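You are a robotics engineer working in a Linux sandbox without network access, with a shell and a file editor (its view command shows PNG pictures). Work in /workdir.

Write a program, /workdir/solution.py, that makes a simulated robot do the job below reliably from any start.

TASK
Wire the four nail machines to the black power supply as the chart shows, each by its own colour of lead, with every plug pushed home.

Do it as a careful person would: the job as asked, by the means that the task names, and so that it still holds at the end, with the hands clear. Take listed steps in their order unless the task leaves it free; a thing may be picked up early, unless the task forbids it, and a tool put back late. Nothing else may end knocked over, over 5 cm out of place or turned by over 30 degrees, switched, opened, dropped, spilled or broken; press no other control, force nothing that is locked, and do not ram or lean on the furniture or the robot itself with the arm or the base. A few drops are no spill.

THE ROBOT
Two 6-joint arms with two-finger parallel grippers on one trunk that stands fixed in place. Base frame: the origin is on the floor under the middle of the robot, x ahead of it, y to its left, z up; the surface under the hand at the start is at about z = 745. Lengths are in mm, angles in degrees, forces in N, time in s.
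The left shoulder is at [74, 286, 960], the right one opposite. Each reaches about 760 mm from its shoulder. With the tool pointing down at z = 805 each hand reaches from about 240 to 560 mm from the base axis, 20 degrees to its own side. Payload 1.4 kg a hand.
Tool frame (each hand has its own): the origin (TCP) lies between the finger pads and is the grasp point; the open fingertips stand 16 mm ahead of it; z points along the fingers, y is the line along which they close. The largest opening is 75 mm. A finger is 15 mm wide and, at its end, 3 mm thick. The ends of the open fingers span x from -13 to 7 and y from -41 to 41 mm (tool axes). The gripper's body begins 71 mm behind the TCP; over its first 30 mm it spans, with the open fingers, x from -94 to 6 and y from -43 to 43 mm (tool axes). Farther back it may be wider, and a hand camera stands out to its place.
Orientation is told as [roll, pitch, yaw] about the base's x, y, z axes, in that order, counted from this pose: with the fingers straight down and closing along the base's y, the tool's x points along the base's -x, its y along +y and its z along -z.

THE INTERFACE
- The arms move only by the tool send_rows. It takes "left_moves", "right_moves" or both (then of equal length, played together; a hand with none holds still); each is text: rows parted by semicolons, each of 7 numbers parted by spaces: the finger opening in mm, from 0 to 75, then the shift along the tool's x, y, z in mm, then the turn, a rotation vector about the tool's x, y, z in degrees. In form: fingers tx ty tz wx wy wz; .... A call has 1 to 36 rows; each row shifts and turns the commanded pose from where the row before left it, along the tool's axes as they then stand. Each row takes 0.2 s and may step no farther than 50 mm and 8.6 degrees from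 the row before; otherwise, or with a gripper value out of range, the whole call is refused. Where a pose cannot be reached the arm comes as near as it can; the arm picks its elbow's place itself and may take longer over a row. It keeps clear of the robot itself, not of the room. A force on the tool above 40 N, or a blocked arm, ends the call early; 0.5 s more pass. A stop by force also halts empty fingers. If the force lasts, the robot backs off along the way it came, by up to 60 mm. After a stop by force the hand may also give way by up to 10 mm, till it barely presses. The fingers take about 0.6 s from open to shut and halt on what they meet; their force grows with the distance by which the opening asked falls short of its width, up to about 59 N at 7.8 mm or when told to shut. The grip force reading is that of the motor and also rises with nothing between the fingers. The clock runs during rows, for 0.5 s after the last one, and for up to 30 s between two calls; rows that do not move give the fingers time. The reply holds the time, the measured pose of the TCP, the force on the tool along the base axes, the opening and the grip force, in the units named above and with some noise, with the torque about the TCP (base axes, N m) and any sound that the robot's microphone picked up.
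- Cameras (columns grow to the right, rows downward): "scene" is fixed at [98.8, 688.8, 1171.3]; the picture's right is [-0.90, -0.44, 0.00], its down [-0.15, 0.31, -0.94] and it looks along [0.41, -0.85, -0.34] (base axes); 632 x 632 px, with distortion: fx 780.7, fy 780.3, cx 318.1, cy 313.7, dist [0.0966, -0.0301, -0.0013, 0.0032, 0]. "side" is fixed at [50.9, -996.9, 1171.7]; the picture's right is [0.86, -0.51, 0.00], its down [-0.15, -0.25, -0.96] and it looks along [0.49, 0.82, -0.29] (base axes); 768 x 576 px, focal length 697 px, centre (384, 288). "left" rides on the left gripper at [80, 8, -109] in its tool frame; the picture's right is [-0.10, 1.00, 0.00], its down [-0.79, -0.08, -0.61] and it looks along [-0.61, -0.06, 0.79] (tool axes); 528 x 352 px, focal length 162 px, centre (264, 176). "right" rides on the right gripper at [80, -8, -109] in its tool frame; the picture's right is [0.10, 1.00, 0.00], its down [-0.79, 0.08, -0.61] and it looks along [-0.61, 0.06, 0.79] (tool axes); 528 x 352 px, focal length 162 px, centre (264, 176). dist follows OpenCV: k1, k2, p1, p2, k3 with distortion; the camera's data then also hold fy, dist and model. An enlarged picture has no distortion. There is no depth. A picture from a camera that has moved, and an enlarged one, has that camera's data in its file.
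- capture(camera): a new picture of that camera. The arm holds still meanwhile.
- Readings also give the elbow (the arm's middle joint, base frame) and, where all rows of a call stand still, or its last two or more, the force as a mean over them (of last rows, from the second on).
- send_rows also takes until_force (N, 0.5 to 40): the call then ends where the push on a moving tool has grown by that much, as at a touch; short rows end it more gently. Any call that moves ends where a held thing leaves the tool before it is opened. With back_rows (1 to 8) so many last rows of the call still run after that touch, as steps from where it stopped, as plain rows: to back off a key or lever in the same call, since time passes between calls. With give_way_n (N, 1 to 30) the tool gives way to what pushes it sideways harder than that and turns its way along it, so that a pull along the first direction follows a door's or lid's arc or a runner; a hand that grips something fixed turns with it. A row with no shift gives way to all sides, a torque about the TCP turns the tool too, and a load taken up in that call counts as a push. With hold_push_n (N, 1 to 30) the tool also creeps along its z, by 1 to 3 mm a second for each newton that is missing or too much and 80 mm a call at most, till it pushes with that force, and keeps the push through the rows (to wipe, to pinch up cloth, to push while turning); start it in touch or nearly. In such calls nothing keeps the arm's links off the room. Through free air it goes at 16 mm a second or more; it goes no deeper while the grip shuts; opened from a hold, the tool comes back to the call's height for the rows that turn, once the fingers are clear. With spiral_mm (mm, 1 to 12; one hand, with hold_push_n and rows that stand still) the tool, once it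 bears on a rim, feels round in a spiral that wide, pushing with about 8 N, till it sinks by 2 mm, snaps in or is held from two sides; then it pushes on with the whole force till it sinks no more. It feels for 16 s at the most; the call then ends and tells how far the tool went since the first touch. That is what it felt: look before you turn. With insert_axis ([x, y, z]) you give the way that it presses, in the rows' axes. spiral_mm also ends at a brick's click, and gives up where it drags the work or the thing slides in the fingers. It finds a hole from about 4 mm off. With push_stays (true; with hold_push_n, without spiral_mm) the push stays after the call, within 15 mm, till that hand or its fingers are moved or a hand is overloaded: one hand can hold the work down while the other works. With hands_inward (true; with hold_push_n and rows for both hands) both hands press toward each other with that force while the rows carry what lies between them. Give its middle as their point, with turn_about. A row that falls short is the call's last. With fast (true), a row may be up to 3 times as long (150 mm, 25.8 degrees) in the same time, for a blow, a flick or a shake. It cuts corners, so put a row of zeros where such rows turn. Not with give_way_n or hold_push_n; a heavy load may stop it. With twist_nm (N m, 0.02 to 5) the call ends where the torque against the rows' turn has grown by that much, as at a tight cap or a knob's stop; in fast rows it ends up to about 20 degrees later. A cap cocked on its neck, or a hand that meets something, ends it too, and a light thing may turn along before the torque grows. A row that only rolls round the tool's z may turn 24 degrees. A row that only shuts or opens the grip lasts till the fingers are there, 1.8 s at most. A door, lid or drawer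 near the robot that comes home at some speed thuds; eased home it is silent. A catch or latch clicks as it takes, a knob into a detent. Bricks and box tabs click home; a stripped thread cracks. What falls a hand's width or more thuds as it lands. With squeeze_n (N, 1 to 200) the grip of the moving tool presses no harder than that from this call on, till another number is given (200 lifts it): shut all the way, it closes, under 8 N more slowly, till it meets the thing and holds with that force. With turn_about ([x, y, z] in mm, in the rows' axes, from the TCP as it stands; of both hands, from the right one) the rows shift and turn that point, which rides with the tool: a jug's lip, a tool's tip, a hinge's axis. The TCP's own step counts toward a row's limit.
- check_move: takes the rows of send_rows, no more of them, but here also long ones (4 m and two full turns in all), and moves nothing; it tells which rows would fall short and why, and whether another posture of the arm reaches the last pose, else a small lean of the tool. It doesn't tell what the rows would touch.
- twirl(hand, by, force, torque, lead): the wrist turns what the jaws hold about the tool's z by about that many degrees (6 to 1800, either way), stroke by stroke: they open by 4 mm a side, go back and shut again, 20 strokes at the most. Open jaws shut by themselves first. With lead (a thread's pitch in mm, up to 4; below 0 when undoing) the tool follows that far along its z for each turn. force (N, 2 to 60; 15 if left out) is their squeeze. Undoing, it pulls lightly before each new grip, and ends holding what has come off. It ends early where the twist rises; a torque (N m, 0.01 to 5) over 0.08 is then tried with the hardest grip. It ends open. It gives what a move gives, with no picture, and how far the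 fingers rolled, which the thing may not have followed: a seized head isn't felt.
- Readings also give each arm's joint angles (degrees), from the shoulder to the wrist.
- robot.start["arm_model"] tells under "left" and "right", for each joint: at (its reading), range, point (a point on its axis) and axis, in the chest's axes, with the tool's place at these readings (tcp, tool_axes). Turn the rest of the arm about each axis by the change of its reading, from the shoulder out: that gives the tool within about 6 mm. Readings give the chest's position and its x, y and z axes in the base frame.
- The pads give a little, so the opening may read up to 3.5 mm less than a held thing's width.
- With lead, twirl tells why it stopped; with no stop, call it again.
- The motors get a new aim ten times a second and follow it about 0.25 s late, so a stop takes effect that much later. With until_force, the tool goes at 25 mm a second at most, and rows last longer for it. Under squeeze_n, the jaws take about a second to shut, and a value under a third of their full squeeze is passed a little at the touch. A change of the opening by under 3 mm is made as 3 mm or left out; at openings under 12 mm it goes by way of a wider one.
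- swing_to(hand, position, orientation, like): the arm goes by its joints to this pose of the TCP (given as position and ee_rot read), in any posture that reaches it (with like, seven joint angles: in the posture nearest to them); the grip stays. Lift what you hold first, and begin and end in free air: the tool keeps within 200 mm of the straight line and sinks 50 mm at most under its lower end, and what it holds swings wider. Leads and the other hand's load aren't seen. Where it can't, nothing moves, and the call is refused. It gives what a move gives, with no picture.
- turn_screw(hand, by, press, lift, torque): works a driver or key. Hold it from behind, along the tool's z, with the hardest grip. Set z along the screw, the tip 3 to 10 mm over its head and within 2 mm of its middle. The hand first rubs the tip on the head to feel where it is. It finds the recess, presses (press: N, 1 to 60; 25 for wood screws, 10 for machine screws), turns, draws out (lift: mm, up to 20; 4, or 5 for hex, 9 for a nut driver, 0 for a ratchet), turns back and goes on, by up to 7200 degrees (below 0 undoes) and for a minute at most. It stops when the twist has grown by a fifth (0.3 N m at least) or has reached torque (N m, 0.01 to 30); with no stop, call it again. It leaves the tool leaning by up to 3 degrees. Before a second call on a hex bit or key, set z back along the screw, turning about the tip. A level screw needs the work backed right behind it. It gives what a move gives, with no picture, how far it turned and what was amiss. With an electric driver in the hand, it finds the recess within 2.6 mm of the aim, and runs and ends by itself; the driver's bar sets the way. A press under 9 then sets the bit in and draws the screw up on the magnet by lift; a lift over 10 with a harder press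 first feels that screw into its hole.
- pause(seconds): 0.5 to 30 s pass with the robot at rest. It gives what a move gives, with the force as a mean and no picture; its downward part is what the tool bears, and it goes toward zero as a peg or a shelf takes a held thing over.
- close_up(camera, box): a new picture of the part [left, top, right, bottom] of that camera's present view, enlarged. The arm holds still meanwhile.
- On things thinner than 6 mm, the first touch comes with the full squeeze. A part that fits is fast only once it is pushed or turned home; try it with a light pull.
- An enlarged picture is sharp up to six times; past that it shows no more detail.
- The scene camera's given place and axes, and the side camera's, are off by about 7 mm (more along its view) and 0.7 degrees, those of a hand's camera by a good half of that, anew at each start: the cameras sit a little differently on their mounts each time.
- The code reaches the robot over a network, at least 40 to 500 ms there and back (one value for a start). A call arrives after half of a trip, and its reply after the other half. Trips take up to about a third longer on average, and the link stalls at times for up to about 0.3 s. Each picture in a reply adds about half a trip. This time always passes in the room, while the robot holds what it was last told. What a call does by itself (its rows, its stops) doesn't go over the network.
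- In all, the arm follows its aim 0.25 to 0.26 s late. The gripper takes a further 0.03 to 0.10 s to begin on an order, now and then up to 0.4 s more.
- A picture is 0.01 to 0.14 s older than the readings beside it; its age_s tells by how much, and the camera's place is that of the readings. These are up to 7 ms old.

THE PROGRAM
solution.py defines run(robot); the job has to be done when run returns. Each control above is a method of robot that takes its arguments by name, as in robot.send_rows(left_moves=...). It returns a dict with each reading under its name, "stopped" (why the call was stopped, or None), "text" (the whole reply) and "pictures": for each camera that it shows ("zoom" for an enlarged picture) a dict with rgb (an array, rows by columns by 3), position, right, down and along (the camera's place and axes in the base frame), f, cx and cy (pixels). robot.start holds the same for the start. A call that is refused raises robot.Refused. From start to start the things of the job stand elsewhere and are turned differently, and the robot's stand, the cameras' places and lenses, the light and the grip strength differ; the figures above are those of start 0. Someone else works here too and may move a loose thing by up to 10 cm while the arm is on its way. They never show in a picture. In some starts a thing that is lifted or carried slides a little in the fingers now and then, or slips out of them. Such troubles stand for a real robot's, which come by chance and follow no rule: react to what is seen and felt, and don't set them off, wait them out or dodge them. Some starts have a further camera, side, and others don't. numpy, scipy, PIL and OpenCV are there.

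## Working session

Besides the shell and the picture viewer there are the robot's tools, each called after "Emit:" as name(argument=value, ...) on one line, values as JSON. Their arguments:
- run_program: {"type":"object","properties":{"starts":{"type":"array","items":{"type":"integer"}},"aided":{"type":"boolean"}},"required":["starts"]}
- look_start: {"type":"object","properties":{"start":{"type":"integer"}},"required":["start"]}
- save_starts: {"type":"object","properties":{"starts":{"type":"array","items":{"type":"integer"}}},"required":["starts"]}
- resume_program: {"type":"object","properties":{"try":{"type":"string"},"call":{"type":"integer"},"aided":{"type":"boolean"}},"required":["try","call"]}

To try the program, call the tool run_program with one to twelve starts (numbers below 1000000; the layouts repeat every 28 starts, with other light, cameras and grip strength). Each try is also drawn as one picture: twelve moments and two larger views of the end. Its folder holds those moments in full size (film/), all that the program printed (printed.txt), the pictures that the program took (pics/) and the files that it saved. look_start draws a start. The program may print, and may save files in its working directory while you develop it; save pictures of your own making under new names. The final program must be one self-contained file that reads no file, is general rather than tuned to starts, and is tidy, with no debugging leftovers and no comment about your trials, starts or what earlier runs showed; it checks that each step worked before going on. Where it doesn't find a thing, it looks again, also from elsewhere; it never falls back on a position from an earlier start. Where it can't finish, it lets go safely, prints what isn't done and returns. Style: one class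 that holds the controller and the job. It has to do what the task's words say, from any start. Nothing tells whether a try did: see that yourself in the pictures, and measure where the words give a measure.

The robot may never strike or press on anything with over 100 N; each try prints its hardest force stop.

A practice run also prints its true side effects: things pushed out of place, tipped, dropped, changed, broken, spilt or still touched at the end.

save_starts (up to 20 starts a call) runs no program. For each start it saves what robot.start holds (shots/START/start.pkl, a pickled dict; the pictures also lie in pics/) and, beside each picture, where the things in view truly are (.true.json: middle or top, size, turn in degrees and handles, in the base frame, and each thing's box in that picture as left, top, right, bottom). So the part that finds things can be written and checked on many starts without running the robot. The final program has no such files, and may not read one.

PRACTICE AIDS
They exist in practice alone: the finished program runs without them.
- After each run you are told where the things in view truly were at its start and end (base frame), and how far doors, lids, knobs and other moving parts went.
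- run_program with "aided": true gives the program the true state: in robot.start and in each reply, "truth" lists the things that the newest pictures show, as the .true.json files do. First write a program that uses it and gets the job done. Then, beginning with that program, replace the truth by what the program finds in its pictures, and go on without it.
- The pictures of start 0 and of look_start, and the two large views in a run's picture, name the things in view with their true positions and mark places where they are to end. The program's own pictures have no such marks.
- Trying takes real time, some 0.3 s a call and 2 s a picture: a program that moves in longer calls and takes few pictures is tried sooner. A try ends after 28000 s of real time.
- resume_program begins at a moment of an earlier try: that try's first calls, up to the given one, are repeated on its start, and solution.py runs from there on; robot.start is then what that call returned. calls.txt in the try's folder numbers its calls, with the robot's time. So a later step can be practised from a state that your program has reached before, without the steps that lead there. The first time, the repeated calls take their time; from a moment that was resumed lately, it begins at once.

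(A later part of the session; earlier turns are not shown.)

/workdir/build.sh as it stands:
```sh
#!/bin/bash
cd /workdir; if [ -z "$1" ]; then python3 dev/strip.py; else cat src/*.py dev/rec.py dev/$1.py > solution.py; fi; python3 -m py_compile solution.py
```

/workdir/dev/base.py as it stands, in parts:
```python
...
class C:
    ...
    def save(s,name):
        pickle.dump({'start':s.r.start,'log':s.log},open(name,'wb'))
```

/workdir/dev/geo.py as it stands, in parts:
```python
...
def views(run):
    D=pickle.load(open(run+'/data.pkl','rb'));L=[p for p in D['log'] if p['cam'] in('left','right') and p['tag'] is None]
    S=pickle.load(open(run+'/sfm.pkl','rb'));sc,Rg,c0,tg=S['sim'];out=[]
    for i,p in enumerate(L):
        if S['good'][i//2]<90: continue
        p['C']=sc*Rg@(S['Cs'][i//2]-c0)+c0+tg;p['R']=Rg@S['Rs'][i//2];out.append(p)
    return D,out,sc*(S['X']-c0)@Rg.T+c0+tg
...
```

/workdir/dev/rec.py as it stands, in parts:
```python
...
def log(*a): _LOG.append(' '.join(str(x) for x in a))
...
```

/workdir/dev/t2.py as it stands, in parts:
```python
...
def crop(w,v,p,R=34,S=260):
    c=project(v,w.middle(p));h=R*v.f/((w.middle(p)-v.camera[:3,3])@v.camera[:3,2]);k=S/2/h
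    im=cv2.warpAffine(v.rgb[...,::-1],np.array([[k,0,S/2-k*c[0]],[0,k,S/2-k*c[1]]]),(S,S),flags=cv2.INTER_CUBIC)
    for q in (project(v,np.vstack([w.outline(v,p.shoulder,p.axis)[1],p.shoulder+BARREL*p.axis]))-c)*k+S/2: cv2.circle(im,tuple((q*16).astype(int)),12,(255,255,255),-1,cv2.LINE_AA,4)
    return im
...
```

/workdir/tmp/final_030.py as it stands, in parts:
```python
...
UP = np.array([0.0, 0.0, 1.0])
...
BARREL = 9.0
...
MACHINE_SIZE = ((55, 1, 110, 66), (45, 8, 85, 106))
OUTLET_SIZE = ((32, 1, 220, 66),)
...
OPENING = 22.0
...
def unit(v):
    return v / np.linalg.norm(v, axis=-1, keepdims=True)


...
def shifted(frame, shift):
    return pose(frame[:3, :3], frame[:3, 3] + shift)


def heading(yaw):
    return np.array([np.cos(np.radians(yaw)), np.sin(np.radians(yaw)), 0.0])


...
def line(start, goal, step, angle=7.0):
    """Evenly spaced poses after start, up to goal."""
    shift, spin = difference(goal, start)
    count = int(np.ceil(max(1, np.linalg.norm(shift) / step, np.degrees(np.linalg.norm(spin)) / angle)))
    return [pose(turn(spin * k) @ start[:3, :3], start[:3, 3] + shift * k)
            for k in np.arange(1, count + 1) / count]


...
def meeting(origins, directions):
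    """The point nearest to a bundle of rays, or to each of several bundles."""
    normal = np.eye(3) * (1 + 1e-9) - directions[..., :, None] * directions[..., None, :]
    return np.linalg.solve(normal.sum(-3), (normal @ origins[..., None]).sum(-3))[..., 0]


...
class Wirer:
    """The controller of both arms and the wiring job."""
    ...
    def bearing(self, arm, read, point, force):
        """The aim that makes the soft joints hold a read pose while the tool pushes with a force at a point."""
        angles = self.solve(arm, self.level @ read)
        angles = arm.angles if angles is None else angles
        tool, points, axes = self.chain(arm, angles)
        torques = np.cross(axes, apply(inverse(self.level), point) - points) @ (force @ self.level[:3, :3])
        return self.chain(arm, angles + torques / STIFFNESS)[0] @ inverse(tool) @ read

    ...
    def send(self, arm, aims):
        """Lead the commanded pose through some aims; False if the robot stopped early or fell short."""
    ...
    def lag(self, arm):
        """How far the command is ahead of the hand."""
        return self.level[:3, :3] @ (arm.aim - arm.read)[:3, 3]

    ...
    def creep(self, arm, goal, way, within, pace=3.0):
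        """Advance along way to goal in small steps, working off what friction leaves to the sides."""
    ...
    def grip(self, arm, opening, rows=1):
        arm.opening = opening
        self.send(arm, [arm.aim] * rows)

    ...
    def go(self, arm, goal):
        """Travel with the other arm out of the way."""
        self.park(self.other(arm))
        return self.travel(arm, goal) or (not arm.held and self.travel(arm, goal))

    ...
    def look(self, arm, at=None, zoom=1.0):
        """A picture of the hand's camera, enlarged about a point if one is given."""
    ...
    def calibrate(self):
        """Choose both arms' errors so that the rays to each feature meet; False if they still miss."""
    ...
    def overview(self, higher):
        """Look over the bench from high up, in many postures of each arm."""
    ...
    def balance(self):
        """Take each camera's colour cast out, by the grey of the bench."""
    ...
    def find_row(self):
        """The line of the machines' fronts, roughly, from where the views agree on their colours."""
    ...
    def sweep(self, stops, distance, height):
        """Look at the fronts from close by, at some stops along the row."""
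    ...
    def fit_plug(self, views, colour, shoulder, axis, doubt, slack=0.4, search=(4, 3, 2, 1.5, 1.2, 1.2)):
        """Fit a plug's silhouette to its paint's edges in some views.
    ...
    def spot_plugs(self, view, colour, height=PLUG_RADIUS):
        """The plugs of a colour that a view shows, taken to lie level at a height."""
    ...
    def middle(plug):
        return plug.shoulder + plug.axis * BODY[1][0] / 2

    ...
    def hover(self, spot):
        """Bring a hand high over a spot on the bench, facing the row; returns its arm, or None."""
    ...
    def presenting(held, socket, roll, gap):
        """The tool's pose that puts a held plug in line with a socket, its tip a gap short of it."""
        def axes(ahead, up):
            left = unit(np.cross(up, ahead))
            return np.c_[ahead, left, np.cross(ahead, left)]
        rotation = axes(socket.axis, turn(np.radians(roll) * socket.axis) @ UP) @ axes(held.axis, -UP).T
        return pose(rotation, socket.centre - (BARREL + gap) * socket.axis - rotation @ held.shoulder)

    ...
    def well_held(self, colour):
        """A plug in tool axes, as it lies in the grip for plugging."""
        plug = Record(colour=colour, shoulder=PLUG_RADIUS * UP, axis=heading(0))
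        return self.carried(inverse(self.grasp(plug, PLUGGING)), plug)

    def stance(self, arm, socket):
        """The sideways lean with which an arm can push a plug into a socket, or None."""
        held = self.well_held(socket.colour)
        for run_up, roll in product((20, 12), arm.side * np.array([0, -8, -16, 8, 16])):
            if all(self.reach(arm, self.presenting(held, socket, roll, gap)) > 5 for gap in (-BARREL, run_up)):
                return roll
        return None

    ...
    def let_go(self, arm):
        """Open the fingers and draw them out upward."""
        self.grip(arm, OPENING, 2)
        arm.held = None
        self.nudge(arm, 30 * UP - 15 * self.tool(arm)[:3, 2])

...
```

View /workdir/runs/030_start756327/film.png

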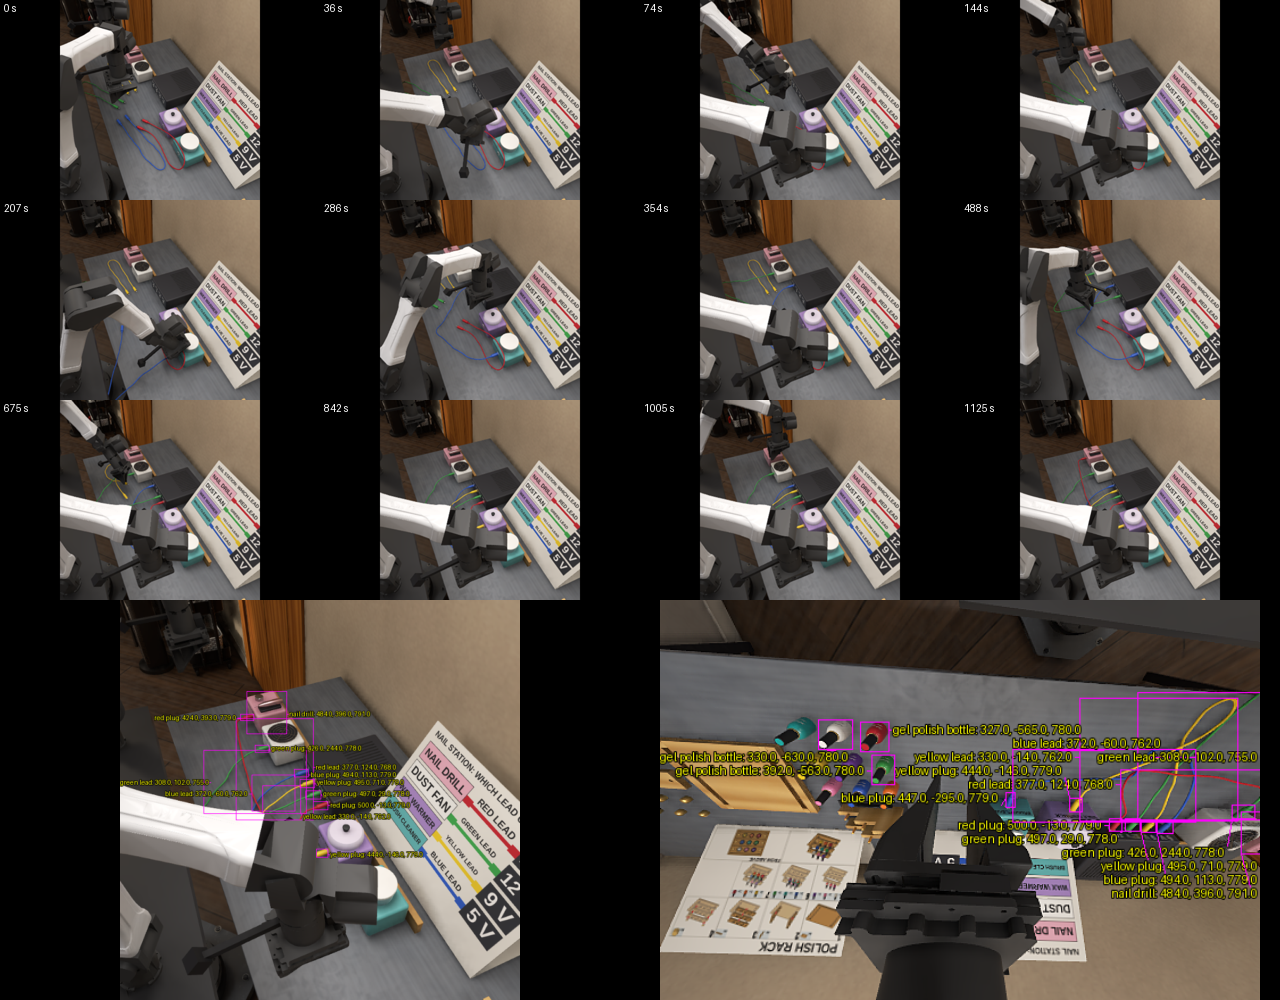

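View /workdir/runs/030_start924384/film.png

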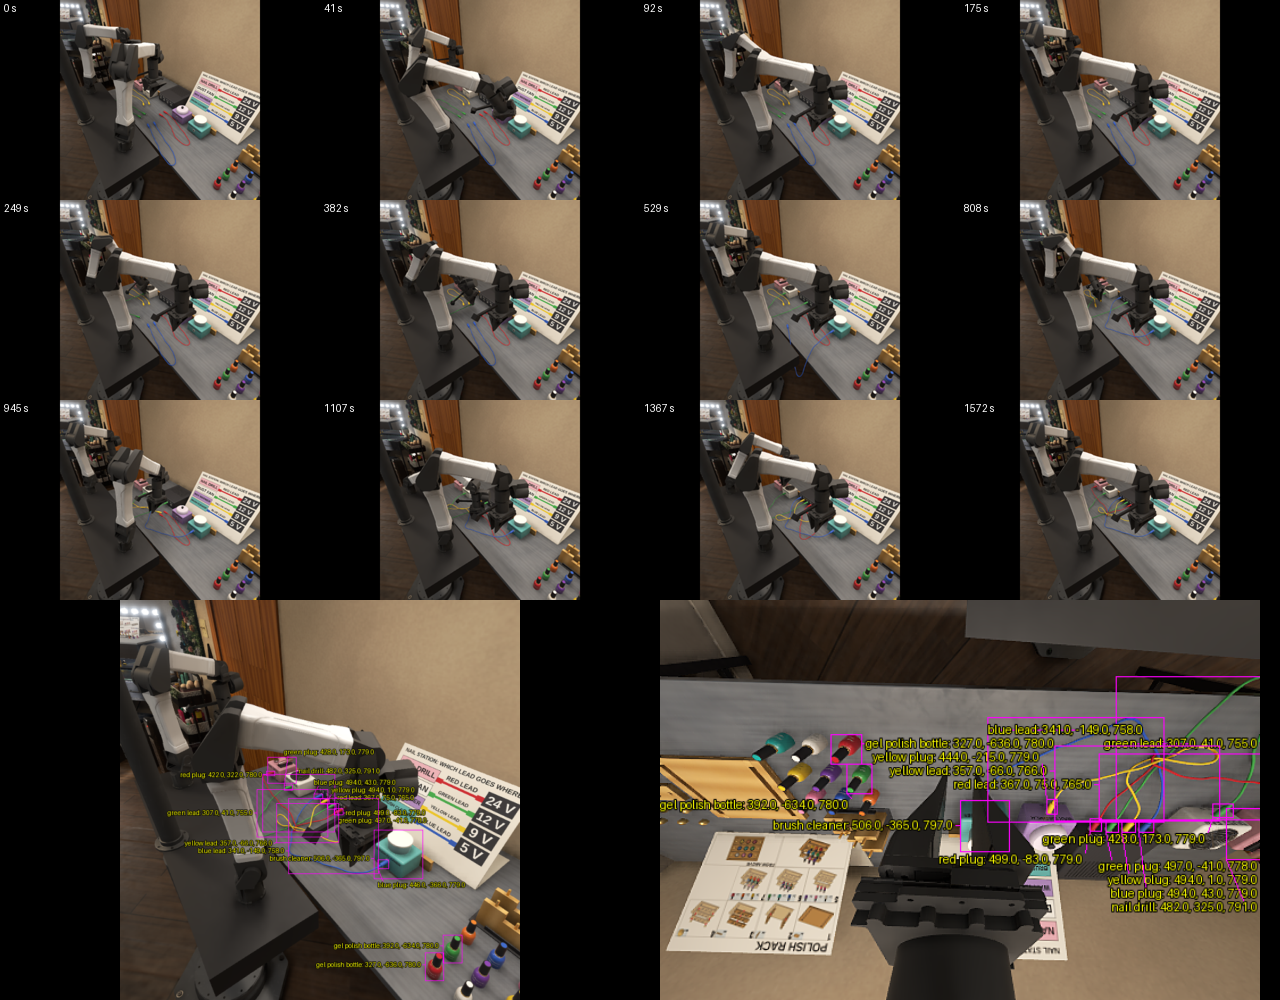

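```bash
cd /workdir && cat > solution.py <<'E'
import numpy as np
def run(robot):
    seen = {}
    for k in range(5):
        r = robot.capture(camera="left")
        for t in r.get("truth", []):
            if t["name"] in ("dust fan", "power supply", "wax warmer", "nail drill") or t["name"].endswith("plug"):
                seen[t["name"], round(t["centre"][0] / 20), round(t["centre"][1] / 20)] = t
        if k in (2, 4):
            robot.close_up(camera="left", box=[150, 40, 378, 192])
        robot.send_rows(left_moves="; ".join(["22 -15 -30 3 0 1.5 0"] * 3))
    for t in seen.values():
        print(t["name"], t["centre"], t.get("yaw"))
E
```

```text
(no output)
```

Emit:
resume_program(try="030_start756327", call=887, aided=true)

```text
start 756327: the program ran to its end; ended at 1131 s after 12 calls; force stops 0; side effects: none; picture: runs/031_start756327/film.png
truly, at the start (base frame, mm): red lead middle [434.0, -234.0, 774.0]; red plug middle [361.0, -100.0, 751.0], turned -149.0 degrees; red plug middle [395.0, -72.0, 751.0], turned 41.0 degrees; green lead middle [215.0, 220.0, 738.0]; green plug middle [288.0, 67.0, 751.0], turned -144.0 degrees; green plug middle [324.0, 94.0, 751.0], turned -145.0 degrees; yellow lead middle [369.0, 314.0, 747.0]; yellow plug middle [369.0, 144.0, 751.0], turned 12.0 degrees; yellow plug middle [413.0, 150.0, 751.0], turned 180.0 degrees; blue lead middle [348.0, -186.0, 747.0]; blue plug middle [278.0, -31.0, 751.0], turned -168.0 degrees; blue plug middle [321.0, -18.0, 751.0], turned 21.0 degrees; wax warmer middle [503.0, -144.0, 796.0], turned -88.0 degrees; dust fan middle [489.0, 246.0, 779.0], turned -88.0 degrees; nail drill middle [484.0, 396.0, 791.0], turned -88.0 degrees; brush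 cleaner middle [508.0, -294.0, 797.0], turned -88.0 degrees
truly, at the end (base frame, mm): red lead middle [377.0, 124.0, 768.0]; red plug middle [424.0, 393.0, 779.0], turned 97.0 degrees; red plug middle [500.0, -13.0, 779.0], turned 93.0 degrees; green lead middle [308.0, 102.0, 755.0]; green plug middle [497.0, 29.0, 778.0], turned -91.0 degrees; green plug middle [426.0, 244.0, 778.0], turned -89.0 degrees; yellow lead middle [330.0, -14.0, 762.0]; yellow plug middle [495.0, 71.0, 779.0], turned 118.0 degrees; yellow plug middle [444.0, -146.0, 779.0], turned -87.0 degrees; blue lead middle [372.0, -60.0, 762.0]; blue plug middle [494.0, 113.0, 779.0], turned -86.0 degrees; blue plug middle [447.0, -295.0, 779.0], turned -76.0 degrees; dust fan middle [486.0, 246.0, 779.0], turned -88.0 degrees; gel polish bottle middle [327.0, -565.0, 780.0], turned -88.0 degrees; gel polish bottle middle [392.0, -563.0, 780.0], turned -88.0 degrees; power supply middle [621.0, 55.0, 779.0], turned -88.0 degrees
red plug [424.0, 393.0, 779.0] 97.0
red plug [500.0, -13.0, 779.0] 93.0
green plug [497.0, 29.0, 778.0] -91.0
green plug [426.0, 244.0, 778.0] -89.0
yellow plug [495.0, 71.0, 779.0] 118.0
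yellow plug [444.0, -146.0, 779.0] -87.0
blue plug [494.0, 113.0, 779.0] -86.0
blue plug [447.0, -295.0, 779.0] -76.0
nail drill [484.0, 396.0, 791.0] -88.0
dust fan [486.0, 246.0, 779.0] -88.0
power supply [621.0, 55.0, 779.0] -88.0
```

Emit:
resume_program(try="030_start924384", call=975, aided=true)

```text
start 924384: the program ran to its end; ended at 1583 s after 12 calls; force stops 0; side effects: none; picture: runs/032_start924384/film.png
truly, at the start (base frame, mm): red lead middle [407.0, -270.0, 747.0]; red plug middle [403.0, -108.0, 751.0], turned -172.0 degrees; red plug middle [447.0, -102.0, 751.0], turned 10.0 degrees; green lead middle [248.0, 133.0, 747.0]; green plug middle [269.0, -36.0, 751.0], turned 178.0 degrees; green plug middle [312.0, -24.0, 751.0], turned -165.0 degrees; yellow lead middle [388.0, 231.0, 747.0]; yellow plug middle [363.0, 75.0, 751.0], turned -18.0 degrees; yellow plug middle [405.0, 59.0, 751.0], turned 155.0 degrees; blue lead middle [263.0, -317.0, 747.0]; blue plug middle [273.0, -147.0, 751.0], turned 165.0 degrees; blue plug middle [317.0, -155.0, 751.0], turned -5.0 degrees; wax warmer middle [503.0, -215.0, 796.0], turned -88.0 degrees; dust fan middle [489.0, 175.0, 779.0], turned -88.0 degrees; brush cleaner middle [508.0, -365.0, 797.0], turned -88.0 degrees; power supply middle [621.0, -15.0, 779.0], turned -88.0 degrees
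truly, at the end (base frame, mm): red lead middle [367.0, 75.0, 765.0]; red plug middle [499.0, -83.0, 779.0], turned 77.0 degrees; red plug middle [422.0, 322.0, 780.0], turned -94.0 degrees; green lead middle [307.0, 41.0, 755.0]; green plug middle [497.0, -41.0, 778.0], turned -100.0 degrees; green plug middle [428.0, 173.0, 779.0], turned -141.0 degrees; yellow lead middle [357.0, -66.0, 766.0]; yellow plug middle [444.0, -215.0, 779.0], turned 91.0 degrees; yellow plug middle [494.0, 1.0, 779.0], turned 129.0 degrees; blue lead middle [341.0, -149.0, 758.0]; blue plug middle [494.0, 43.0, 779.0], turned -86.0 degrees; blue plug middle [446.0, -366.0, 779.0], turned -52.0 degrees; dust fan middle [488.0, 175.0, 779.0], turned -88.0 degrees; nail drill middle [482.0, 325.0, 791.0], turned -88.0 degrees; gel polish bottle middle [327.0, -636.0, 780.0], turned -88.0 degrees; power supply middle [621.0, -15.0, 779.0], turned -88.0 degrees
red plug [499.0, -83.0, 779.0] 77.0
red plug [422.0, 322.0, 780.0] -94.0
green plug [497.0, -41.0, 778.0] -100.0
green plug [428.0, 173.0, 779.0] -141.0
yellow plug [444.0, -215.0, 779.0] 91.0
yellow plug [494.0, 1.0, 779.0] 129.0
blue plug [494.0, 43.0, 779.0] -86.0
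blue plug [446.0, -366.0, 779.0] -52.0
nail drill [482.0, 325.0, 791.0] -88.0
dust fan [488.0, 175.0, 779.0] -88.0
power supply [621.0, -15.0, 779.0] -88.0
```

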